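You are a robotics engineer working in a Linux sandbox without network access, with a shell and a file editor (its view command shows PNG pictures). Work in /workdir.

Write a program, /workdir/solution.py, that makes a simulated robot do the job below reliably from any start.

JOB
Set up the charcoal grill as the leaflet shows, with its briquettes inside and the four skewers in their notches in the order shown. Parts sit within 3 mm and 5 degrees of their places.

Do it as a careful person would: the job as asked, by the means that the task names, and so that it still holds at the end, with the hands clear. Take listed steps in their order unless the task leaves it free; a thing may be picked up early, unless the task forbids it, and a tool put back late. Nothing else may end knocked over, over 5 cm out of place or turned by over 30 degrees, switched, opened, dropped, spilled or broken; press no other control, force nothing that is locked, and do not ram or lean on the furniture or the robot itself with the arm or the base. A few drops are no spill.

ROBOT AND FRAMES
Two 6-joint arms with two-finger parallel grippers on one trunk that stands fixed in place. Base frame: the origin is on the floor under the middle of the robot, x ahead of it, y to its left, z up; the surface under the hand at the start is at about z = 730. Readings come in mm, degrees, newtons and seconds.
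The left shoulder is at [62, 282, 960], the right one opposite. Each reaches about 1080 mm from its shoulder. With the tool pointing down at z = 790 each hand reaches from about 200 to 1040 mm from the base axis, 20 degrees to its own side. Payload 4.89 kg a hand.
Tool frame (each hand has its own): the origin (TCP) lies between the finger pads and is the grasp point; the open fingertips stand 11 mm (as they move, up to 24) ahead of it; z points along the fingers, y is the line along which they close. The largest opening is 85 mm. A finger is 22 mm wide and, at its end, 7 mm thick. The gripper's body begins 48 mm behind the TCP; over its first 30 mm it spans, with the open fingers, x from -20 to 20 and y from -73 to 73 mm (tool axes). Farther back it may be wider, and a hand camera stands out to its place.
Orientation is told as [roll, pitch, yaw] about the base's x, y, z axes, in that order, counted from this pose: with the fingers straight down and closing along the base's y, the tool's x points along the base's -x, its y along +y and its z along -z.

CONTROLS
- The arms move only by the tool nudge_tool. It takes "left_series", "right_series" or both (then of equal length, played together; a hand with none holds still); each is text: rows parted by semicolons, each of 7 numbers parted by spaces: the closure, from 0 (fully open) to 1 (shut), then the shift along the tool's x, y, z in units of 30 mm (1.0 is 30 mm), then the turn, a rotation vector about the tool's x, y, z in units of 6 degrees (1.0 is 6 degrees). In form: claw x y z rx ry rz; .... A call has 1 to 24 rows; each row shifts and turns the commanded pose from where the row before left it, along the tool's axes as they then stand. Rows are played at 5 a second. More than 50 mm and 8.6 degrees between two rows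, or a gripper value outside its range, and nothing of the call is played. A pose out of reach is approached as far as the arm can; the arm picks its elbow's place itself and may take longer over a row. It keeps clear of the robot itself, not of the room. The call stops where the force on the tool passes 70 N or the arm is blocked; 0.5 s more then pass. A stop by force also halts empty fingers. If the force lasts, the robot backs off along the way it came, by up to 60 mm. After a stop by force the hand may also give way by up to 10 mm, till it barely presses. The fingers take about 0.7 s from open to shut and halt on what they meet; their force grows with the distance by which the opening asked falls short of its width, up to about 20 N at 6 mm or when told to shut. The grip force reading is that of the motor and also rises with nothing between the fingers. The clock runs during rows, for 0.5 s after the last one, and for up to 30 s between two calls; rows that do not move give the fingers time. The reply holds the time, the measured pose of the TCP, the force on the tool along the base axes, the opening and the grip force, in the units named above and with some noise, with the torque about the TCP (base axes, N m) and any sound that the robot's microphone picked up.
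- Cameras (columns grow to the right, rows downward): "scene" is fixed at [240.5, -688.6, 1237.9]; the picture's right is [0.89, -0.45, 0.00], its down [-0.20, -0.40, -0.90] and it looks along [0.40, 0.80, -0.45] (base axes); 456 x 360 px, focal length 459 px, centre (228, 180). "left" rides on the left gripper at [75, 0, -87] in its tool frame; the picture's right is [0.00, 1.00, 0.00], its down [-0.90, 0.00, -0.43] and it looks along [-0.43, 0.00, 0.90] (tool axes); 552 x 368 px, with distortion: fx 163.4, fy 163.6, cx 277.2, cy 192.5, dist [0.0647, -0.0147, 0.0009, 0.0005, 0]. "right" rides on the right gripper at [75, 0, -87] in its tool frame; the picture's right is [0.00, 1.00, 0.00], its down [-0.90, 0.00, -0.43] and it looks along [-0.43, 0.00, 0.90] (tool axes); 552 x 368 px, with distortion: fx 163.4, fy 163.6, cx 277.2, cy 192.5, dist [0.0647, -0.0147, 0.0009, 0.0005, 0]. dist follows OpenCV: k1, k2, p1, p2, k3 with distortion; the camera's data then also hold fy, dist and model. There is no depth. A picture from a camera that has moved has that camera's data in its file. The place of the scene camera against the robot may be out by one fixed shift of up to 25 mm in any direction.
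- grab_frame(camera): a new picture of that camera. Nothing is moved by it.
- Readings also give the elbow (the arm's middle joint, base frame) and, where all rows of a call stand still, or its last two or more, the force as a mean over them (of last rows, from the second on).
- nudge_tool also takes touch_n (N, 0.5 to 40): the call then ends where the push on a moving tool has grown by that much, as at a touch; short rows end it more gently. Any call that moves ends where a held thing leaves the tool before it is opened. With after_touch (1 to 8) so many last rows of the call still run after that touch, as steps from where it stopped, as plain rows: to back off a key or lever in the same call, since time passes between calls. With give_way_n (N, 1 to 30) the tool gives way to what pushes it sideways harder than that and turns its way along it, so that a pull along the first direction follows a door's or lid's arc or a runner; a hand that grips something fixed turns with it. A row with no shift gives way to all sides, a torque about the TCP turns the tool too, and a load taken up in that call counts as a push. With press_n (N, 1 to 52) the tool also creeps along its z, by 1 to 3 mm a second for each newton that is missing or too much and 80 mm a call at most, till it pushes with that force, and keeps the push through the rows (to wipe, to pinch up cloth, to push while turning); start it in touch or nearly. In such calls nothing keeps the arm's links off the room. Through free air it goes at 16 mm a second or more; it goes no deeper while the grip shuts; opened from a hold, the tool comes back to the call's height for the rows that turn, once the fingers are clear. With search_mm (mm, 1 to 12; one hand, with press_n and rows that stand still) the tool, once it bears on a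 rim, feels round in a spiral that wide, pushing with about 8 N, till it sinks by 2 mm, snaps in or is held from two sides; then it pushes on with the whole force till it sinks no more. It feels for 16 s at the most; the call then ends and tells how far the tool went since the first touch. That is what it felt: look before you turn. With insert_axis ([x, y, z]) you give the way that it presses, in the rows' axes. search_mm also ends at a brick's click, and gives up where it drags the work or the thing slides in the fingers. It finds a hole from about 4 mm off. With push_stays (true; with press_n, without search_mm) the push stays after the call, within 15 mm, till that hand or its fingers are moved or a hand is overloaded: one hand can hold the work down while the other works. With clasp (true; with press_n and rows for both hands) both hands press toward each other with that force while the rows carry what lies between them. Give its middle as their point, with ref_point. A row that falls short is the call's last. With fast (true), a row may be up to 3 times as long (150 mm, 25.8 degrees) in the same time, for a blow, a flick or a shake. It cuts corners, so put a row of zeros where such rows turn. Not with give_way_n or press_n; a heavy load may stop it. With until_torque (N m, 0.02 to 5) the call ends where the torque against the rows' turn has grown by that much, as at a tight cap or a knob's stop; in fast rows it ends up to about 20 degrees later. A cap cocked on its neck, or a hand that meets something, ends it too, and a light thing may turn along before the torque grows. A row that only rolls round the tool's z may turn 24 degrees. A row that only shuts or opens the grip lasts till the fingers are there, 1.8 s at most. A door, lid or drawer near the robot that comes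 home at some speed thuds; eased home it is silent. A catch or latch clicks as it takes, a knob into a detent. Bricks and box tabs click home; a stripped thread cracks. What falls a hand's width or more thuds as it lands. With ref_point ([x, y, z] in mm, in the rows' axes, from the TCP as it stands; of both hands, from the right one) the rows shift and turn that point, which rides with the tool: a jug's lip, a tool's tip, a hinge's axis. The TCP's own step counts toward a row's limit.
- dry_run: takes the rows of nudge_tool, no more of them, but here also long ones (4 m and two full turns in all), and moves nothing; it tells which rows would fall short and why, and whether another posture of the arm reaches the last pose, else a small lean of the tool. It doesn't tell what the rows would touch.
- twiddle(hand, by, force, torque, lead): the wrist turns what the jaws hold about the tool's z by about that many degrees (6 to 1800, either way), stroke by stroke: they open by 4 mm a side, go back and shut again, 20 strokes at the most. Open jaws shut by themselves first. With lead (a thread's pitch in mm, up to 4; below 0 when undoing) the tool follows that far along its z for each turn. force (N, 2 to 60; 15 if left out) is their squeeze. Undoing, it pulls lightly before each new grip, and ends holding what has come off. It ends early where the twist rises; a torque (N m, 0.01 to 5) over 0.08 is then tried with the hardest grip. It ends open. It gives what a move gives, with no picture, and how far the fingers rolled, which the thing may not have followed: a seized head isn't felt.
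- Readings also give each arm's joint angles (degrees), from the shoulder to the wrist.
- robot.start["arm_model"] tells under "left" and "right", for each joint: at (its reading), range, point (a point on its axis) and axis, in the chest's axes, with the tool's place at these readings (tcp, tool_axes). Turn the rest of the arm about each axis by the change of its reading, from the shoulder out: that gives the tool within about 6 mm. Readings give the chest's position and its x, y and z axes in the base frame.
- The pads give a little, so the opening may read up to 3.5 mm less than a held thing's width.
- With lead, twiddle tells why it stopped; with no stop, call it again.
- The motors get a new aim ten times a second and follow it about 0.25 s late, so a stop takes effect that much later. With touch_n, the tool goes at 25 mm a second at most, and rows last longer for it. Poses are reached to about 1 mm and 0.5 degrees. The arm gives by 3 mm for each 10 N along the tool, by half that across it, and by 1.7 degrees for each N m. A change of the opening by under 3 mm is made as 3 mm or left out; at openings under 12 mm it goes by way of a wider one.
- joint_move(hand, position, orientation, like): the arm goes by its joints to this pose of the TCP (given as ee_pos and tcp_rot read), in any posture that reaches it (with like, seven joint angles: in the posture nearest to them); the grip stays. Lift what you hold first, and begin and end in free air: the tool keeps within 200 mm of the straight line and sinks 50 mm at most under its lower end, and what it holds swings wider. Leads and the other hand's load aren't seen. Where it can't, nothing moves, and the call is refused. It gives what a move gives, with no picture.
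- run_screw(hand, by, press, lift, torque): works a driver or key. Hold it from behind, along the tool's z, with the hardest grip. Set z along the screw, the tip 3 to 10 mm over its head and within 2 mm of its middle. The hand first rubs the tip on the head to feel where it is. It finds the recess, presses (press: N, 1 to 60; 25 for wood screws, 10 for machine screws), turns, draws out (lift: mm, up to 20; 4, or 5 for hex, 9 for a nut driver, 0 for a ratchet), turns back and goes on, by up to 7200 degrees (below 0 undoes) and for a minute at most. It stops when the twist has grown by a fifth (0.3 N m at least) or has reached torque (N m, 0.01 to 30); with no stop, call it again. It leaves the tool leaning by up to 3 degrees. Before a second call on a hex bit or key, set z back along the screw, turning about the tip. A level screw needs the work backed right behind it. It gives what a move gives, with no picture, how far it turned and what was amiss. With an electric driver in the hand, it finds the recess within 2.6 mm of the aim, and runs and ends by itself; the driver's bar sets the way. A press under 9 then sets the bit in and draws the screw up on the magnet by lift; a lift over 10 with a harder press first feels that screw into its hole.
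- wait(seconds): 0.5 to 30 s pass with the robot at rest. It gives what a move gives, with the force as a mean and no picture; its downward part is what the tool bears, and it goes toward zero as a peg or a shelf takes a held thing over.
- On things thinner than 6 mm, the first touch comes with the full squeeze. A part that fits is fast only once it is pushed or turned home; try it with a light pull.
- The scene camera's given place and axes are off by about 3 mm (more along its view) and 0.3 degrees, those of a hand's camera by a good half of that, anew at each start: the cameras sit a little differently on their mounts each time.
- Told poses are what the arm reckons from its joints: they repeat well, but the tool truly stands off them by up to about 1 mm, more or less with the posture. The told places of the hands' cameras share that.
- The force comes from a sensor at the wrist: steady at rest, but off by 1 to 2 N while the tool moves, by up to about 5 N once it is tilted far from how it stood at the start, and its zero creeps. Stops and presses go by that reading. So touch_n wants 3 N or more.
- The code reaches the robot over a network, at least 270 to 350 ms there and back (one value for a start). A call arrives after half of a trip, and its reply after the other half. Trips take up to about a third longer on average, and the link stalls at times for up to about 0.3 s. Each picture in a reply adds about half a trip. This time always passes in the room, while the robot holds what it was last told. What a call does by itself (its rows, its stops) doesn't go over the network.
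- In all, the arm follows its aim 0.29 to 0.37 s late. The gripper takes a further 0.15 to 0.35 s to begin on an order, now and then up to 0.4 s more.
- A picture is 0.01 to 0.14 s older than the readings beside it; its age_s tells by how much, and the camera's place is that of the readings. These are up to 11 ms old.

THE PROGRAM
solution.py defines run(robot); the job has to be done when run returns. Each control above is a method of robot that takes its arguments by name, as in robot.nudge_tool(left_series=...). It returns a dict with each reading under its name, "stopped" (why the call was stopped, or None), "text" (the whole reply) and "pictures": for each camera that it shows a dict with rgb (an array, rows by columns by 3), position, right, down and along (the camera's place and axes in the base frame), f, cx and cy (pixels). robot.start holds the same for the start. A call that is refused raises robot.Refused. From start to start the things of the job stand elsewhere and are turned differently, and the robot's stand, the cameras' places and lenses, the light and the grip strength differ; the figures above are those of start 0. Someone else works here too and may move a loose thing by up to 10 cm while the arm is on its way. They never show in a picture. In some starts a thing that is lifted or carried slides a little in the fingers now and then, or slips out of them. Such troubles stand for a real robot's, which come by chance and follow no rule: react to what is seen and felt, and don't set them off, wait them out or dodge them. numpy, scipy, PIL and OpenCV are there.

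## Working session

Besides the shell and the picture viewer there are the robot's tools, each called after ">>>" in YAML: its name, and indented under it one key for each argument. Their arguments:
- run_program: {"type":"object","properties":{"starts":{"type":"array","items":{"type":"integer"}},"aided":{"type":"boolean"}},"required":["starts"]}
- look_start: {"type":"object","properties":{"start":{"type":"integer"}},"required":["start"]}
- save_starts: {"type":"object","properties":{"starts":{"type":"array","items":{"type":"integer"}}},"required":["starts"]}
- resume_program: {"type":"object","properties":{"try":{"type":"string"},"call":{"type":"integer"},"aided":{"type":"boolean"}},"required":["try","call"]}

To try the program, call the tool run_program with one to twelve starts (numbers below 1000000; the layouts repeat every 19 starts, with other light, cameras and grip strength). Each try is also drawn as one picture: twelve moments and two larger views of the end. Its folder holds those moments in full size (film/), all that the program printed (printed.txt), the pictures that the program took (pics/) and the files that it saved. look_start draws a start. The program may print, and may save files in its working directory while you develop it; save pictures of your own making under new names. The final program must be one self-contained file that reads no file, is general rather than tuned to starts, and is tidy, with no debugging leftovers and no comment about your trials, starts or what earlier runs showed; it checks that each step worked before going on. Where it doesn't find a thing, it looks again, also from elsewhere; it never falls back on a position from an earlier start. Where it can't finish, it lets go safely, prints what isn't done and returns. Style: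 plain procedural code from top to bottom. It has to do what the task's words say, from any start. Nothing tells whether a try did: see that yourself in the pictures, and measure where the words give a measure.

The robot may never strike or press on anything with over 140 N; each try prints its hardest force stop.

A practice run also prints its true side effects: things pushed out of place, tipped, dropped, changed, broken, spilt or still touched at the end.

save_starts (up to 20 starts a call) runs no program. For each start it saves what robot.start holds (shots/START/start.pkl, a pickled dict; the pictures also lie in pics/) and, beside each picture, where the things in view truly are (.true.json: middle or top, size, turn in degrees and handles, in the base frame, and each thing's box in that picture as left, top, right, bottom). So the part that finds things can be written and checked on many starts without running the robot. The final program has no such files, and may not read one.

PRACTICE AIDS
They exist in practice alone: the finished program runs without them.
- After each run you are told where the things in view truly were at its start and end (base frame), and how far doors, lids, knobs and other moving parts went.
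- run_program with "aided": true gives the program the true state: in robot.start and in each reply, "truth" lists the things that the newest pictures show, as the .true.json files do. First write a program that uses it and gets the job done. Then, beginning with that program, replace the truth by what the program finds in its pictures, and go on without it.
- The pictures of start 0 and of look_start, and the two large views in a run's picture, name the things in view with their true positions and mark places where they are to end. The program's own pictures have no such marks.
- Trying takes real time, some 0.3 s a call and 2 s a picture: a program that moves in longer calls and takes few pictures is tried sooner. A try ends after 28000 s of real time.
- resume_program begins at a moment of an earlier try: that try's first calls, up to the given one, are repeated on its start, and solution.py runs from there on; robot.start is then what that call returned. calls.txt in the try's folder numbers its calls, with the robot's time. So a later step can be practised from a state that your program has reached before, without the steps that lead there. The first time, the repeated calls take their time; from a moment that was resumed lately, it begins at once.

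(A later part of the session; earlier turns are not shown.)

```bash
cd /workdir && sed -n 851,1260p solution.py
```

```text
    """The hand's pose that much higher; over the first stretch the pads keep to their planes."""
    closing = frame[:3, 1]
    return pose(*min(height, 30) * unit([0, 0, 1] - closing[2] * closing)) @ raised(frame, max(height - 30, 0))


def coordinates(hand, frame):
    """Position, lean and turn of a pose; the turn is counted so that the last joint stays within its range."""
    axis = np.cross([0, 0, 1], frame[:3, 2])
    lean = unit(axis) * np.degrees(np.arctan2(np.linalg.norm(axis), frame[2, 2]))
    turn = yaw_of(nudged(np.eye(4), [0, 0, 0, *-lean]) @ frame)
    heading, roll = posture(hand, frame)[:2]
    return np.r_[frame[:3, 3], lean[:2], turn + 360 * round((heading + roll - turn) / 360)]


def pose_at(values):
    return nudged(pose(*values[:3]), [0, 0, 0, *values[3:5], 0]) @ pose(yaw=values[5])


def path(first, last, step=42.0):
    """Poses between two sets of coordinates, one for each row, starting and ending gently."""
    span = last - first
    shift, turn = np.linalg.norm(span[:3]), np.linalg.norm(span[3:5]) + abs(span[5])
    count = int(np.ceil(1.3 * max(shift / step, turn / 8, 0.5)))
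    shares = np.arange(1, count + 1) / count
    return [pose_at(first + span * share) for share in shares - 0.045 * np.sin(2 * np.pi * shares)]


def read_pose(hand):
    roll, pitch, yaw = state['reply'][hand + '_tcp_rot']
    return pose(*state['reply'][hand + '_ee_pos'], yaw, pitch, roll)


def width(hand):
    return state['reply'][hand + '_grip_width']


def holding(plan):
    return max(plan['across'] - 6, plan['squeeze'] + 0.9) < width(plan['hand']) < plan['across'] + 3


def play(hand, frames, still=2, **options):
    """Takes the hand through the poses, one a row. Returns why it stopped short, or None."""
    closure = 1 - state['opening'][hand] / FULL_OPENING
    frames = frames + [[state['aim'][hand], *frames][-1]] * still
    for first in range(0, len(frames), 24):
        aims = frames[first:first + 24]
        changes = [change_between(a, b) for a, b in zip([state['aim'][hand], *aims], aims)]
        rows = [' '.join('%.5f' % value for value in (closure, *change / ROW_UNITS)) for change in changes]
        state['reply'] = state['robot'].nudge_tool(**{hand + '_series': '; '.join(rows)}, **options)
        stopped = state['reply']['stopped']
        if not stopped and np.any(np.abs(change_between(aims[-1], read_pose(hand))) > [15, 15, 15, 5, 5, 5]):
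            stopped = 'fell short'
        slipped = state['held'] and ('left the tool' in (stopped or '') or not holding(state['held']))
        state['aim'][hand] = read_pose(hand) if stopped else aims[-1]
        if slipped:
            raise Slipped
        if stopped:
            return stopped
    return None


def move(hand, goal, step=42.0, **options):
    return play(hand, path(coordinates(hand, state['aim'][hand]), coordinates(hand, goal), step), **options)


def set_opening(hand, opening):
    state['opening'][hand] = opening
    if play(hand, [], still=4):
        play(hand, [], still=4)


def open_space(hand):
    """A place over the table where the arm is free to turn."""
    _, _, right, left = state['table']
    return np.array([520, min(300, left - 330) if hand == 'left' else max(-150, right + 250)])


def travel(hand, goal, load=()):
    """Goes to the goal over the things on the table, by the way that leaves enough room."""
    first, last = coordinates(hand, state['aim'][hand]), coordinates(hand, goal)
    safe = max(travel_pose(frame, width(hand), load)[2, 3] for frame in [state['aim'][hand], *path(first, last)])
    start, end = (np.r_[each[:2], max(each[2], safe), each[3:]] for each in (first, last))
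    middle, obstacles, best, best_room = open_space(hand), room_solids(hand), None, -np.inf
    turn_first, turn_last = [np.r_[start[:3], end[3:]]], [np.r_[end[:3], start[3:]]]
    for way in ([], turn_first, turn_last, [np.r_[middle, start[2:]], np.r_[middle, end[2:]]]):
        stops = [first, start, *way, end, last]
        frames = [frame for a, b in zip(stops, stops[1:]) if np.abs(b - a).max() > 0.01 for frame in path(a, b)]
        room = min((freedom(hand, frame, width(hand), obstacles, load) for frame in frames), default=0)
        if room > best_room + 0.5:
            best, best_room = frames, room
        if room > 8:
            break
    if best_room < -8:
        raise Trouble('the %s arm finds no free way' % hand)
    if play(hand, best):
        raise Trouble('the %s arm was stopped on its way' % hand)


def look(hand):
    picture = state['robot'].grab_frame(camera=hand)['pictures'][hand]
    state['aim'][hand] = told_camera(picture) @ inverse(state['told mount'][hand])
    return make_view(hand, picture, state['aim'][hand], width(hand))


def look_from(hand, goal):
    """A picture from the pose, or from as near to it as the arm has room."""
    nearer = (pose(*share * (open_space(hand) - goal[:2, 3])) @ goal for share in np.linspace(0, 1, 21))
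    obstacles = room_solids(hand)
    travel(hand, next((frame for frame in nearer if freedom(hand, frame, width(hand), obstacles) > 2), goal))
    return look(hand)


def told_camera(picture):
    camera, axes = pose(*picture['position']), np.transpose([picture['right'], picture['down'], picture['along']])
    camera[:3, :3] = Rotation.from_matrix(axes).as_matrix()
    return camera


def take_turn(hand):
    """Parks the other arm, high and out of the way."""
    for other in SIDE:
        if other != hand and state['parked'] != other:
            travel(other, parking(other))
            state['parked'] = other


# ---------------------------------------------------------------- learning the room

def measure_table():
    """Calibrates both cameras and finds the table's front edge and the wall at its left."""
    views = []
    for hand in SIDE:
        first = state['robot'].start['pictures'][hand]
        _, y, z = state['aim'][hand][:3, 3]
        own = [make_view(hand, first, state['aim'][hand], width(hand))]
        move(hand, pose(500, y, max(z, 1020)))
        own.append(look(hand))
        state['mount'][hand], found = calibrate_camera(own)
        state['white'][hand] = np.mean([view['table'][1:] for view in own], 0)
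        if found < 0.7:
            raise Trouble('the %s camera does not show its fingers' % hand)
        views += [dict(view, camera=view['where'] @ state['mount'][hand]) for view in own]
    xs, ys = np.arange(200, 760, CELL), np.arange(-200, 900, CELL)
    edges = plan_view(views, (200, 760, -200, 900), TABLE, KINDS['pan'])[..., 0]
    front = farthest_line(xs, np.percentile(edges[ys < 500], 25, axis=0))
    left = farthest_line(ys, np.percentile(-edges[:, xs > front + 20], 30, axis=1) * (ys > 450))
    state['table'] = front, front + TABLE_DEPTH, left - TABLE_WIDTH, left


def farthest_line(positions, strengths):
    if strengths.max() < 0.15:
        raise Trouble('the edges of the table do not show')
    last = np.flatnonzero(strengths > 0.6 * strengths.max())[-1]
    return positions[np.argmax(strengths * (np.abs(positions - positions[last]) < 10))]


def survey(shift=0.0):
    """Pictures of the whole table."""
    front, _, _, left = state['table']
    views = []
    for hand, lanes in (('right', (left - 790, left - 590)), ('left', (left - 400, left - 195))):
        take_turn(hand)
        for lane, order in zip(lanes, (1, -1)):
            for x, pitch in [(130, 0), (280, 0), (415, -15)][::order]:
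                views.append(look_from(hand, pose(front + x - shift, lane - shift, 920, pitch=pitch)))
    return views


def whole_table():
    front, _, right, left = state['table']
    return front + 15, front + 620, right + 20, left - 20


def find_everything():
    wanted = [name for name, count in COUNTS.items() for _ in range(count)]
    for shift in (0, 60):
        views = survey(shift)
        for name in list(wanted):
            frame = find(name, views, whole_table(), state['things'])
            if frame is not None:
                wanted.remove(name)
                members = {'full rack': [('rack', np.eye(4))] + WALL_SLOTS, 'leaflet foot': [('leaflet', np.eye(4))]}
                state['things'] += [{'name': member, 'pose': frame @ offset, 'rest': usual_rest(member), 'place': None,
                                     'fallen': False, 'misses': 0, 'tries': 0, 'failed grips': []}
                                    for member, offset in members.get(name, [(name, np.eye(4))])]
        if not wanted:
            return
    raise Trouble('not found: ' + ', '.join(wanted))


def the(name):
    return next(thing for thing in state['things'] if thing['name'] == name)


def others_than(*left_out):
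    return [thing for thing in state['things'] if not any(thing is each for each in left_out)]


# ---------------------------------------------------------------- keeping track of the things

def levelled(thing):
    """The thing's pose, at the height and in the attitude in which it rests."""
    return pose(*thing['pose'][:2, 3], 0, yaw_of(thing['pose'] @ inverse(thing['rest']))) @ thing['rest']


def settle(thing, frame, anew=False):
    """Notes a thing's new pose, with the base's also those of the parts in it. Anew: it rests in another way now."""
    thing['pose'] = frame
    if anew:
        thing['rest'] = pose(*-frame[:2, 3]) @ frame
    for each in state['things']:
        if each['place'] is not None and thing['name'] == 'base':
            each['pose'] = frame @ each['place']


def sight(thing, view):
    """Brings a thing's pose up to date from a view; False if it doesn't show where it was."""
    frame, edges, _ = judge(thing['name'], levelled(thing), [view], others_than(thing), (6, 6, 0.7, 0.3, 0.3, 4))
    if edges > 0.5:
        settle(thing, frame)
    return edges > 0.5


def stands_out(part):
    return part['place'] is not None and top_of(part) > TABLE + 85


def sight_base(views, slack=(4, 4, 0.7, 0.3, 0.3, 2)):
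    """Like sight, for the base together with the walls and rails that it carries."""
    base = the('base')
    fitted = [thing for thing in state['things'] if stands_out(thing)]
    blockers = solids_of(neighbours(others_than(base, *fitted), base['pose']))
    frame, edges = fit('base', levelled(base), views, slack, blockers,
                       fittings=solids_of(dict(thing, pose=thing['place']) for thing in fitted))
    if edges > 0.45:
        settle(base, frame)
    return edges > 0.45


def look_round(centre):
    """Pictures of a place on the table from four sides, taken by the arm that reaches it well."""
    hand = min(SIDE, key=lambda each: max(posture(each, pose(*centre, 900))[2], 680) + 20 * (each == state['parked']))
    take_turn(hand)
    set_opening(hand, 0)
    heading = posture(hand, pose(*centre, 900))[0]
    return [look_from(hand, raised(travel_pose(pose(*centre, 0, heading + turn) @ pose(-20, pitch=-15), 0), 30))
            for turn in (-135, -45, 45, 135)]


def resting(name, frame):
    """The pose nearest to this one in which a part lies still on the table or in its holder."""
    corners, middle = KINDS[name]['corners'], middle_of(name, frame)
    pairs = [(frame @ each, pose(*middle[:2], 0, yaw_of(frame @ each @ inverse(rest))) @ rest)
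             for each in KINDS[name]['symmetries'] for rest in [usual_rest(name), *KINDS[name]['rests']]]
    distances = [np.linalg.norm(carried(now, corners) - carried(then, corners), axis=1).max() for now, then in pairs]
    return pairs[np.argmin(distances)][1]


def free_places(name):
    taken = [thing['place'] for thing in state['things'] if thing['name'] == name and thing['place'] is not None]
    return [place @ turn for place in PLACES[name][0] for turn in KINDS[name]['turns']
            if all(np.linalg.norm((other - place)[:3, 3]) > 10 for other in taken)]


def on_table(points):
    front, back, right, left = state['table']
    return np.all((points[..., :2] > [front, right]) & (points[..., :2] < [back, left]))


def to_be_checked(part, beside):
    """Guides, pegs and walls keep most fitted parts in their places; they are checked only with the base."""
    exposed = SKEWERS + ('briquette',) * bool(free_places('long wall'))
    return part['place'] is None or part['name'] in exposed or beside['name'] == 'base' and stands_out(part)


def locate(thing, views, centre, others):
    """Notes where a part near the centre is: in a place in the base, at rest, or anyhow. Tells how well it shows."""
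    name, base = thing['name'], the('base')['pose']
    trust, thing['place'] = 0.3 if thing['place'] is not None else 0.1, None
    guesses = []
    for guess in hunt(name, views, centre, others):
        guess = most_alike(name, guess, thing['pose'])
        if on_table(middle_of(name, guess)) and all(difference(other, guess) > 6 for other in guesses):
            guesses.append(guess)
    trials = [(guess, (4, 4, 4, 4, 4, 4), 0, None) for guess in guesses[:6]]
    trials += [(thing['pose'] @ pose(roll=lean), (4, 4, 4, 4, 4, 4), 0, None) for lean in range(-24, 25, 8)
               if 'wall' in name]
    trials += [(most_alike(name, resting(name, guess), thing['pose']), (5, 5, 0.3, 0.3, 0.3, 4), 0.1, None)
               for guess in guesses[:3]]
    trials += [(base @ place, (1.5, 1.5, 0.5, 0.3, 0.3, 1), trust, place) for place in free_places(name)
               if np.linalg.norm((base @ place)[:2, 3] - centre) < 140]
    results = [(0, 0, thing['pose'], None)]
    for guess, slack, bonus, place in trials:
        frame, edges, colour = judge(name, guess, views, others, slack)
        gap = max(clearance(skin_of(name, frame @ roll), solids_of(others)) for roll in KINDS[name]['rolls'])
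        overlap = max(-2 - gap, 0) if place is None else 0
        merit, upside_down = edges + 0.3 * colour, frame[2, 2] < -0.9
        results.append((merit + bonus - overlap / 10 - 0.1 * upside_down, merit, frame, place))
    _, merit, frame, thing['place'] = max(results, key=lambda result: result[0])
    settle(thing, raised(frame, max(TABLE - carried(frame, KINDS[name]['corners'])[:, 2].min(), 0)), anew=True)
    return merit


def relocate(thing, views):
    """Looks for the base or a holder, which stay level, near where it was."""
    name, (x, y) = thing['name'], thing['pose'][:2, 3]
    apart = [each for each in others_than(thing) if each['place'] is None and HOLDER.get(each['name']) != name]
    frame = find(name, views, (x - 130, x + 130, y - 130, y + 130), apart)
    if frame is not None:
        settle(thing, most_alike(name, frame, thing['pose']))
    return frame is not None


def shows(thing, views):
    """Whether a thing shows about where it was; a loose one is brought up to date."""
    if thing['name'] == 'base':
        return sight_base(views, (12, 12, 0.7, 0.3, 0.3, 6))
    if thing['place'] is not None:
        return judge(thing['name'], thing['pose'], views, others_than(thing), (2, 2, 0.7, 0.3, 0.3, 2))[1] > 0.55
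    frame, edges, _ = judge(thing['name'], levelled(thing), views, others_than(thing), (10, 10, 0.7, 0.3, 0.3, 6))
    if edges > 0.55:
        settle(thing, frame)
    return edges > 0.55


def search_table(thing):
    """Notes where on the whole table a thing may be."""
    views = survey()
    for rest in [usual_rest(thing['name']), *KINDS[thing['name']]['rests']]:
        frame = find(thing['name'], views, whole_table(), others_than(thing), rest)
        if frame is not None:
            thing['place'] = None
            settle(thing, frame, anew=True)
            return


def take_stock(thing):
    """Looks round a thing that isn't where it should be, and brings it and its neighbours up to date.

    Loose parts of its own kind that have moved too are first told from it one by one.
    """
    findings = []
    for attempt in range(4):
        if attempt == 2:
            search_table(thing)
        centre = middle_of(thing['name'], thing['pose'])[:2]
        views = look_round(centre)
        near = neighbours(others_than(thing, the('leaflet')), pose(*centre), 200)
        for each in near:
            if each['name'] not in PLACES and not shows(each, views):
                relocate(each, views)
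        doubted = [each for each in near
                   if each['name'] in PLACES and to_be_checked(each, thing) and not shows(each, views)]
        alike = [thing] + [each for each in doubted if each['name'] == thing['name'] and each['place'] is None]
        for index, each in enumerate(alike if len(alike) > 1 else []):
            locate(each, views, centre, others_than(*alike[index:]))
        if thing['name'] in PLACES:
            merit = locate(thing, views, centre, others_than(thing))
        else:
            merit = float(shows(thing, views) or relocate(thing, views))
        for each in doubted:
            if not shows(each, views):
                locate(each, views, middle_of(each['name'], each['pose'])[:2], others_than(each))
        if merit > 0.75 and (attempt or np.linalg.norm(middle_of(thing['name'], thing['pose'])[:2] - centre) < 80):
            return
        findings.append((merit, dict(thing)))
    merit, likeliest = max(findings, key=lambda finding: finding[0])
    if merit < 0.55:
        thing['place'] = None
        raise Trouble('the %s is lost' % thing['name'])
    thing.update(likeliest)


# ---------------------------------------------------------------- planning a grasp

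def grasp(frame, across, opening, cost=0, squeeze=0, tips=(0,)):
    """A way to hold a part. The frame's y is the closing line, and the fingertips reach down to its origin.

    across: the part's width there; opening: that of the fingers on the way in; squeeze: the one asked to grip it;
    tips: sideways leans that the part follows when it is gripped.
    """
    return {'frame': frame, 'across': across, 'opening': opening, 'cost': cost, 'squeeze': squeeze, 'tips': tips}


def food_grasps(across, squeeze, opening, roll=0, cost=0):
    """A skewer is held by its middle piece, and gently: a full squeeze can break its stick."""
    return [grasp(pose(roll=roll) @ pose(z=depth), across, opening, cost + more, squeeze)
            for depth, more in ((-7.5, 0), (-5, 2))]


def wall_grasps(half):
    """By its faces from above or from an end, or across its height from a side."""
    tips, stations = (0, -14, 14), (0, 20 - half, half - 20)
    return ([grasp(pose(z=41), 10, 24)] + [grasp(pose(x, 0, 49), 10, 24, 4 + abs(x) / 20, tips=tips) for x in stations]
            + [grasp(pose(x, 0, 61), 10, 17, 9 + abs(x) / 20, tips=tips) for x in stations]
            + [grasp(pose(end * (half - 24), 0, 35, pitch=90 * end), 10, 24, 3, tips=tips) for end in (1, -1)]
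            + [grasp(pose(x, depth * side, 35, roll=90 * side), 70, 78, 6 - depth + abs(x) / 20)
               for x, side, depth in product(stations, (1, -1), (3.6, -0.5))])


GRASPS = {
    'pan': [grasp(pose(z=7), 76, 85)],
    'grate': [grasp(pose(z=7.5), 74.8, 85), grasp(pose(z=11.8, yaw=90), 34, 50, 3)],
    'briquette': [grasp(pose(z=6.8), 56, 72), grasp(pose(z=3.5, yaw=90), 27, 43, 1)],
    'short wall': wall_grasps(41.5)
                  + [grasp(pose(0, 3.6 * side, z, roll=90 * side) @ pose(yaw=90), 83, 85, 3 + abs(z - 35) / 10)
                     for z, side in product((35, 18, 52), (1, -1))],
    'long wall': wall_grasps(91.5),
    'rail': [grasp(pose(z=8), 3.8, 22, tips=(0, -8, 8, -14, 14))]
            + [grasp(pose(0, -2.9 * side, 2.9, roll=90 * side), 5.8, 18, 2) for side in (1, -1)],
```

```bash
cd /workdir && sed -n 1261,1679p solution.py
```

```text
    'tomato': food_grasps(27.5, 22, 42),
    'shallot': food_grasps(23, 17.5, 38),
    'garlic': food_grasps(26, 20.3, 34),
    'pepper': food_grasps(34, 29, 41, roll=23) + food_grasps(34, 29, 46, cost=6),
}
# For each kind: its places in the base's frame, the height above them at which it first comes near its guides,
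# and the height from which on it may be let go.
PLACES = {
    'pan': ([pose(0, 0, 20)], 4.6, 2.8),
    'grate': ([pose(0, 0, 31.8)], 6.5, 2.8),
    'briquette': ([pose(x * 31.3, 0, 42.2) for x in (-2, 2, -1, 1, 0)], 9.8, 4.2),
    'short wall': ([pose(x, 0, 20, 90) for x in (-100.1, 100.1)], 70.3, 12),
    'long wall': ([pose(0, y, 20) for y in (-50, 50)], 70.3, 12),
    'rail': ([pose(0, y, 90.3) for y in (-50, 50)], 13.0, 2.8),
    **{name: ([pose(66 - 44 * index, 0, 98.3, -90)], 12.2, 4.5) for index, name in enumerate(SKEWERS)},
}
STEEPEST = 58


def grips(name):
    """The hand's poses on a part: for each grasp both ways round, and with leans about the closing line."""
    for each in GRASPS[name]:
        back = pose(z=finger_reach(each['across']) - 4)
        for turn, lean, tip in product((0, 180), range(-56, 57, 8), each['tips']):
            pinch = each['frame'] @ pose(0, 0, 4 + 11 * abs(np.sin(np.radians(lean))) + abs(tip) / 10, turn, lean)
            yield dict(each, take=pinch @ pose(roll=tip) @ back, hold=pinch @ back, pinch=pinch,
                       cost=each['cost'] + abs(tip) / 4, release=min(each['across'] + 10, each['opening']),
                       load=carried(inverse(pinch @ back), KINDS[name]['corners']))


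def room_at(hand, frame, opening, things, load=()):
    """The least room on the way down to a pose."""
    obstacles = room_solids(hand) + solids_of(neighbours(things, frame, 450))
    top = travel_pose(frame, opening, load)[2, 3] - frame[2, 3]
    room = np.inf
    for height in (0, top, *np.arange(12, top, 25)):
        room = min(room, freedom(hand, drawn_back(frame, height), opening, obstacles))
        if room < 0:
            break
    return room


def ways_to_take(thing, others):
    """The grips, each with its hand, for which the others leave room where the thing lies; the easiest first.

    A part that lies on its side may be righted in any way that leaves its looks unchanged.
    A grip that has failed more than once counts as harder.
    """
    name, options = thing['name'], []
    flips = KINDS[name]['flips'] if tilt_of(thing['pose']) > 60 else [np.eye(4)]
    for hand, flip, grip in product(SIDE, flips, grips(name)):
        take = flip @ grip['take']
        pick = thing['pose'] @ take
        if tilt_of(pick) < STEEPEST:
            _, roll, stretch, _ = posture(hand, pick)
            cost = grip['cost'] + tilt_of(pick) / 16 + stretch / 400 + 0.4 * (hand == state['parked']) + abs(roll) / 300
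            cost += 3 * max(sum(difference(take, failed) < 10 for failed in thing['failed grips']) - 1, 0)
            options.append(dict(grip, take=take, flip=flip, thing=thing, hand=hand, roll=roll, cost=cost))
    for plan in sorted(options, key=lambda option: option['cost']):
        room = room_at(plan['hand'], thing['pose'] @ plan['take'], plan['opening'], others + [thing])
        if room > 0.4:
            yield dict(plan, cost=plan['cost'] + 4 / room, least=plan['cost'])


def plan_transfer(plans, targets):
    """The best of the ways to take a thing, with the one of the targets to which it brings it, or None."""
    best = None
    for plan in plans:
        if best and plan['least'] >= best['cost']:
            break
        hand, others = plan['hand'], others_than(plan['thing'])
        for index, target in enumerate(targets):
            put = target @ plan['hold']
            cost = plan['cost'] + tilt_of(put) / 16 + index / 200
            if tilt_of(put) > STEEPEST or best and cost >= best['cost']:
                continue
            room = min(room_at(hand, put, plan[opening], others, plan['load']) for opening in ('across', 'release'))
            cost += abs(posture(hand, put)[1] - plan['roll']) / 200 + 2 / max(room, 0.5)
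            if room > 0.5 and (not best or cost < best['cost']):
                best = dict(plan, target=target, cost=cost)
    return best


def free_spots(thing, rest, keep_off=()):
    """Poses on the bare table where the thing can be put down to be taken anew: for each yaw some of the roomiest."""
    front, _, right, left = state['table']
    obstacles, shunned, spots = hulls_of(others_than(thing)), hulls_of(keep_off), []
    for yaw in range(0, 360, 45):
        skin, ranked = skin_of(thing['name'], pose(yaw=yaw) @ rest)[::8], []
        for x, y in product(np.arange(front + 70, front + 430, 30), np.arange(right + 170, left - 170, 30)):
            balls = skin + [x, y, 0, 0]
            room = min(clearance(balls, obstacles), clearance(balls, shunned) - 65, balls[:, 0].min() - front - 20)
            if room > 20:
                ranked.append((np.linalg.norm([x, y] - thing['pose'][:2, 3]) / 10 - min(room, 100), x, y))
        spots += [(rank, x, y, yaw) for rank, x, y in sorted(ranked)[:12:3]]
    return [pose(x, y, 0, yaw) @ rest for _, x, y, yaw in sorted(spots)]


def way_stations(name):
    """The attitudes in which a part may be put down on the table, the best first. A tipped rail falls onto its foot."""
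    tipped = [pose(z=TABLE + 6.6, roll=42), pose(z=TABLE + 6.6, roll=-42)] if name == 'rail' else []
    on_other_end = [KINDS[name]['rests'][1] @ pose(yaw=180)] if 'wall' in name else []
    rests = KINDS[name]['rests']
    return [rests[0], *tipped, *on_other_end, *rests[1:]]


def plan_relay(thing, plans, rests, keep_off=()):
    """The plan for putting a part down on the bare table, in the first of the attitudes that can be had, or None."""
    for rest in rests if plans else []:
        plan = plan_transfer(plans, free_spots(thing, rest, keep_off))
        if plan:
            return dict(plan, place=None)
    return None


def plan_anew(thing, others):
    return plan_relay(thing, list(ways_to_take(thing, others)), way_stations(thing['name']))


def plan_drag(thing, others):
    """The plan for pulling a part, with the shut fingertips on its back, to where it can be taken, or None."""
    above = middle_of(thing['name'], thing['pose']) + [0, 0, 200]
    back = above - [0, 0, min(first_hit(solids_of([thing]), above, np.array([[0, 0, -1]]))[0], 200)]
    skin, obstacles = skin_of(thing['name'], thing['pose']), solids_of(neighbours(others, thing['pose'], 400))
    least, yaw = min(clearance(skin, obstacles), 0) - 2, yaw_of(thing['pose'])
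    touches = [(hand, pose(*back, yaw + turn, lean) @ pose(z=finger_reach(0)))
               for lean, hand, turn in product((0, 12, -12, 24, -24), SIDE, range(0, 360, 30))]
    touches = [(hand, touch) for hand, touch in touches if room_at(hand, touch, 0, others) > 2]
    for length, turn in product((25, 50, 90, 140), np.arange(0, 360, 22.5)) if touches else []:
        steps = carried(pose(yaw=yaw + turn), np.linspace((0, 0, 0), (length, 0, 0), length // 8))
        if (on_table((skin[:, :3] + back) / 2 + steps[-1])
                and all(clearance(skin + [*step, 0], obstacles) > least for step in steps)
                and any(ways_to_take(dict(thing, pose=pose(*0.7 * steps[-1]) @ thing['pose']), others))):
            for hand, touch in touches:
                if all(room_at(hand, pose(*step) @ touch, 0, others) > 2 for step in steps[::-1]):
                    return {'thing': thing, 'hand': hand, 'touch': touch, 'pull': pose(*steps[-1])}
    return None


def gap_between(thing, other):
    return clearance(skin_of(thing['name'], thing['pose']), hulls_of([other]))


def plan_setback(thing, loose):
    """The plan for a part that can't go straight to its place: onto the bare table, if need be after its neighbours."""
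    gaps = [gap_between(thing, other) for other in loose]
    near = [loose[index] for index in np.argsort(gaps) if gaps[index] < 80 and loose[index] is not thing][:3]
    for planner, count in product((plan_anew, plan_drag), range(len(near) + 1)):
        plan = planner(thing, others_than(thing, *near[:count]))
        if plan and count:
            other = near[count - 1]
            ways = list(ways_to_take(other, others_than(other)))
            plan = plan_relay(other, ways, KINDS[other['name']]['rests'][:1], [thing])
        if plan:
            return plan
    raise Trouble('the %s cannot be reached' % thing['name'])


def next_move(name):
    """The plan for a loose part of a kind. Parts of other kinds that have fallen onto the base are cleared first."""
    base = the('base')
    loose = [thing for thing in state['things'] if thing['name'] in PLACES and thing['place'] is None]
    for thing in loose:
        if thing['name'] != name and thing['fallen'] and gap_between(thing, base) < 0:
            return plan_setback(thing, loose)
    wanted = sorted((thing for thing in loose if thing['name'] == name),
                    key=lambda thing: (not thing['fallen'], np.linalg.norm(thing['pose'][:2, 3] - base['pose'][:2, 3])))
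    targets = [base['pose'] @ place for place in free_places(name)]
    for thing in wanted[:1] if wanted[0]['fallen'] else wanted:
        plan = plan_transfer(ways_to_take(thing, others_than(thing)), targets)
        if plan:
            return dict(plan, place=inverse(base['pose']) @ plan['target'])
    return plan_setback(wanted[0], loose)


# ---------------------------------------------------------------- taking and placing

HARD_TO_SEE = ('briquette', 'short wall', 'long wall')
NUDGES = [(0, 0), (0, 0)] + [(x * size, y * size) for size in (1.3, 2.6) for x, y in ((1, 0), (-1, 0), (0, 1), (0, -1))]


def withdraw(hand, load=()):
    start = state['aim'][hand]
    move(hand, drawn_back(start, 28), 9, still=0)
    above = travel_pose(state['aim'][hand], width(hand), load)
    if above[2, 3] > state['aim'][hand][2, 3]:
        move(hand, above, 25)


def close_on(plan):
    """Shuts the fingers on the thing; True if they hold it. They follow food that turns between them, step by step."""
    hand = plan['hand']
    set_opening(hand, plan['squeeze'])
    while plan['squeeze'] > 8 and width(hand) < plan['squeeze'] + 2.2:
        plan.update(across=width(hand), squeeze=plan['squeeze'] - 3.2)
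        set_opening(hand, plan['squeeze'])
    return holding(plan)


def pick_up(plan):
    """Takes the thing and lifts it. False if it wasn't where the plan had it, or didn't come."""
    hand, thing, planned = plan['hand'], plan['thing'], plan['thing']['pose']
    take_turn(hand)
    state['opening'][hand] = plan['opening']
    travel(hand, travel_pose(drawn_back(planned @ plan['take'], 30), plan['opening']))
    above = max(top_of(thing) + 22 - (planned @ plan['flip'] @ plan['pinch'])[2, 3], 25)
    for stage in range(2):
        if not sight(thing, look(hand)):
            take_stock(thing)
            return False
        if difference(planned, thing['pose']) > 6:
            return False
        hold = thing['pose'] @ plan['take']
        move(hand, drawn_back(hold, above), 25, still=2 - stage)
    descent = [drawn_back(hold, height) for height in np.linspace(above, 0, int(above / 4) + 2)[1:]]
    if play(hand, descent, touch_n=6) or not close_on(plan):
        thing['failed grips'].append(plan['take'])
        set_opening(hand, plan['opening'])
        withdraw(hand)
        take_stock(thing)
        return False
    plan['held'] = plan['taken'] = inverse(plan['hold'])
    plan['origin'], state['held'] = thing['pose'] @ plan['flip'], plan
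    withdraw(hand, plan['load'])
    return True


def sight_in_hand(plan, view):
    """Measures how the thing sits in the fingers. False if it has slid and shows too little to tell just where to."""
    thing, own, down = plan['thing'], [dict(view, camera=view['mount'])], -view['where'][2, :3]
    name = thing['name']
    slack, margin = ((1, 0.3, 4, 0.3, 0.5, 0.3), 0.2) if name in HARD_TO_SEE else ((5, 0.3, 4, 0.3, 4, 0.3), 0.15)
    near, near_edges = fit(name, plan['taken'], own, (0.5, 0.2, 0.4, 0.2, 0.3, 0.2), pivot=plan['pinch'])
    sunk = [pose(*depth * down) @ plan['taken'] for depth in (0, 7, 15, 23)]
    far, far_edges = max((fit(name, guess, own, slack, pivot=plan['pinch']) for guess in sunk), key=lambda got: got[1])
    slid = far_edges > max(near_edges + margin, 0.5)
    plan['held'] = far if slid and name not in HARD_TO_SEE else near
    thing['pose'] = view['where'] @ plan['held']
    return not slid or difference(plan['held'], far) < 4.5 or thing['tries'] > 5


def way_in(name):
    """The legs by which a part goes in: steps (x, y, z, pitch, roll) against its place, and whether a touch ends them.

    A wall dips one end between its guides first, and the pan one corner; that is slid home before the part is levelled.
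    """
    entry = PLACES[name][1]
    if name == 'pan':
        return [([(-2.5, -2.5, 14, 1.5, -3), (-2.5, -2.5, 5.6, 1.5, -3)], True), ([(1.4, 1.4, 5.6, 1.5, -3)], False),
                ([(1.2, 1.2, 2.2, 0, 0), (0.4, 0.4, 1.8, 0, 0)], False), ([(0.4, 0.4, -3, 0, 0)], True)]
    steps = [(0, 0, entry + 5, 0, 0), (0, 0, max(entry - 6, 3.5), 0, 0)]
    if 'wall' in name:
        dip = np.degrees(4 / KINDS[name]['corners'][:, 0].max())
        steps = [(-2.2, 0, entry + 9, dip, 0), (-2.2, 0, entry - 0.5, dip, 0), (0.8, 0, entry - 0.5, dip, 0),
                 (0.8, 0, entry - 5, 0, 0), (0, 0, entry - 12, 0, 0)]
    return [(steps + [(0, 0, 3, 0, 0), (0, 0, -3, 0, 0)], True)]


def let_go(plan):
    hand = plan['hand']
    settle(plan['thing'], read_pose(hand) @ plan['held'], anew=True)
    state['held'] = None
    set_opening(hand, plan['release'])
    withdraw(hand)


def set_down(plan, where):
    """Lowers the held thing until it stands at a pose outside the grill, and lets go."""
    hand, goal = plan['hand'], where @ inverse(plan['held'])
    travel(hand, travel_pose(goal, plan['across'], plan['load']), plan['load'])
    move(hand, raised(goal, -4), 5, still=0, touch_n=6)
    let_go(plan)
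    settle(plan['thing'], where, anew=True)
    plan['thing']['fallen'] = tilt_of(where) > 5 or where is plan['origin'] and plan['thing']['fallen']
    if tilt_of(where) > 5 or 'wall' in plan['thing']['name']:
        take_stock(plan['thing'])


def put_aside(plan):
    """Puts the held thing back, or on the bare table if it had fallen."""
    aside = plan['thing']['fallen'] and plan_relay(plan['thing'], [plan], way_stations(plan['thing']['name']))
    set_down(plan, aside['target'] if aside else plan['origin'])


def insert(plan):
    """Brings the held thing to its place. Tells whether it is 'in', 'blocked' or has 'slid', or the base is 'gone'."""
    hand, thing, base = plan['hand'], plan['thing'], the('base')
    legs, (_, entry, near_enough) = way_in(thing['name']), PLACES[thing['name']]
    first = legs[0][0][0]

    def goal(x, y, z, pitch, roll):
        nudge = pose(*NUDGES[thing['misses'] % len(NUDGES)])
        return base['pose'] @ plan['place'] @ nudge @ pose(x, y, z, 0, pitch, roll) @ inverse(plan['held'])

    travel(hand, travel_pose(goal(*first), plan['across'], plan['load']), plan['load'])
    for _ in range(2):
        seen = False
        for stage in range(2):
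            view = look(hand)
            if not sight_in_hand(plan, view):
                return 'slid'
            seen = sight_base([view]) or seen
            if stage and not seen:
                return 'gone'
            start = goal(*first)
            move(hand, raised(start, max(state['aim'][hand][2, 3] - start[2, 3], 0)), still=1)
            if state['aim'][hand][2, 3] > start[2, 3] + 6 and move(hand, start, 6.5, touch_n=6):
                return 'blocked'
        last = np.array(first)
        for steps, gently in legs:
            frames = []
            for step in np.array(steps):
                pace = 4.5 if step[2] >= 3 and last[2] < entry - 5.5 else 1.5
                rows = np.linspace(last, step, int(np.linalg.norm(step - last) / pace) + 2)[1:]
                frames += [goal(*row) for row in rows]
                last = step
            if play(hand, frames, still=0, **{'touch_n': 5 + 2 * min(thing['misses'], 3)} if gently else {}):
                break
        if read_pose(hand)[2, 3] - goal(0, 0, 0, 0, 0)[2, 3] < near_enough:
            let_go(plan)
            return 'in'
        thing['misses'] += 1
        move(hand, raised(state['aim'][hand], start[2, 3] + 4 - state['aim'][hand][2, 3]), 8)
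    return 'blocked'


def confirm(plan):
    """Notes the thing as fitted if it shows in its place, and takes stock if not. A wall is seen from both sides."""
    hand, thing, above = plan['hand'], plan['thing'], state['aim'][plan['hand']]
    views = [look_from(hand, travel_pose(above @ pose(y=side), width(hand))) for side in (-60, 60)
             if 'wall' in thing['name']] or [look(hand)]
    sight_base(views, (3, 3, 0.7, 0.3, 0.3, 2))
    seat = the('base')['pose'] @ plan['place']
    frame, edges, _ = judge(thing['name'], seat, views, others_than(thing), (4, 4, 2, 2, 2, 4))
    if edges > 0.55 and difference(seat, frame) < 4.8:
        thing.update(place=plan['place'], pose=seat)
    else:
        take_stock(thing)


def drag(plan):
    hand, thing = plan['hand'], plan['thing']
    take_turn(hand)
    set_opening(hand, 0)
    travel(hand, travel_pose(plan['touch'], 0))
    if move(hand, raised(plan['touch'], -12), 5, still=0, touch_n=5):
        move(hand, plan['pull'] @ state['aim'][hand], 7, press_n=9)
        state['aim'][hand], thing['pose'] = read_pose(hand), plan['pull'] @ thing['pose']
    withdraw(hand)
    take_stock(thing)


def carry_out(plan):
    hand, thing = plan['hand'], plan['thing']
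    if not pick_up(plan):
        return
    steady = sight_in_hand(plan, look(hand))
    if plan['place'] is None:
        set_down(plan, plan['target'])
        return
    outcome = insert(plan) if steady else 'slid'
    if outcome == 'in':
        confirm(plan)
        return
    put_aside(plan)
    if outcome == 'gone' or outcome == 'blocked' and thing['misses'] != 2:
        take_stock(the('base'))


STEPS = ['pan', 'grate', 'briquette', 'short wall', 'long wall', 'rail', *SKEWERS]


def steps_left():
    return [name for name in STEPS if free_places(name)]


def assemble():
    while steps_left():
        plan = next_move(steps_left()[0])
        thing = plan['thing']
        thing['tries'] += 1
        if thing['tries'] > 14:
            raise Trouble('the %s would not go in' % thing['name'])
        try:
            (drag if 'pull' in plan else carry_out)(plan)
        except Slipped:
            let_go(plan)
            thing['failed grips'].append(plan['take'])
            thing.update(fallen=True, pose=raised(thing['pose'], TABLE - thing['pose'][2, 3]))
            take_stock(thing)
        if not steps_left():
            take_stock(the('base'))


def give_up(reason):
    """Lowers what is still held until it rests, lets go, and tells what isn't done."""
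    plan = state['held']
    if plan:
        state['held'], frame = None, read_pose(plan['hand'])
        move(plan['hand'], raised(frame, TABLE - 4 - carried(frame, plan['load'])[:, 2].min()), 5, still=0, touch_n=6)
        let_go(plan)
    print('Stopped: %s. Not in place: %s.' % (reason, ', '.join(steps_left())))


def run(robot):
    state.update(robot=robot, reply=robot.start, things=[], white={}, parked=None, held=None,
                 opening={hand: FULL_OPENING for hand in SIDE}, mount={hand: CAMERA_MOUNT for hand in SIDE})
    state['aim'] = {hand: read_pose(hand) for hand in SIDE}
    state['told mount'] = {hand: inverse(read_pose(hand)) @ told_camera(robot.start['pictures'][hand]) for hand in SIDE}
    try:
        measure_table()
        find_everything()
        base = the('base')
        if base['pose'][1, 0] < 0:
            base['pose'] = base['pose'] @ pose(yaw=180)
        assemble()
        take_turn(state['parked'])
    except (Trouble, robot.Refused) as reason:
        give_up(reason)
```

```bash
cd /workdir && . ./env.sh && cat build.sh && tail -c 120 src/e_tumble.py | cat -A | tail -4 && head -3 src/f_motion.py | cat -A
```

```text
#!/bin/sh
cd /workdir; cat src/[a-y]_*.py > core.py
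if [ "$1" = final ]; then cp core.py solution.py; else cat core.py dev/harness.py > solution.py; fi
python -c "import ast;ast.parse(open('/workdir/solution.py').read())"; wc -l core.py
  frames[:, :3, :3], frames[:, :3, 3] = turns, middles$
    return frames[np.argsort(-scores)] @ pose(*-model['middle'])$
$
# ---------------------------------------------------------------- moving the arms$
$
```

```bash
cd /workdir && . ./env.sh && echo >> src/e_tumble.py && ./build.sh final && cmp core.py solution.py && python - <<'E'
import re,ast
s=open('solution.py').read()
L=s.split('\n')
for i,l in enumerate(L):
    if l.startswith('# -----') and not (L[i-1]=='' and L[i-2]==''): print('blank',i+1)
t=ast.parse(s)
names=[n.name for n in t.body if isinstance(n,(ast.FunctionDef,ast.ClassDef))]+[x.id for n in t.body if isinstance(n,ast.Assign) for tg in n.targets for x in ast.walk(tg) if isinstance(x,ast.Name)]
for n in names:
    if len(re.findall(r'\b'+n+r'\b',s))<2: print('unused',n)
print('open(' in s, 'truth' in s, s.count('print('))
E
cp solution.py final_037.py; md5sum solution.py
```

```text
1680 core.py
unused run
False False 4
78ea152498c825296cedb9faa334c471  solution.py
```

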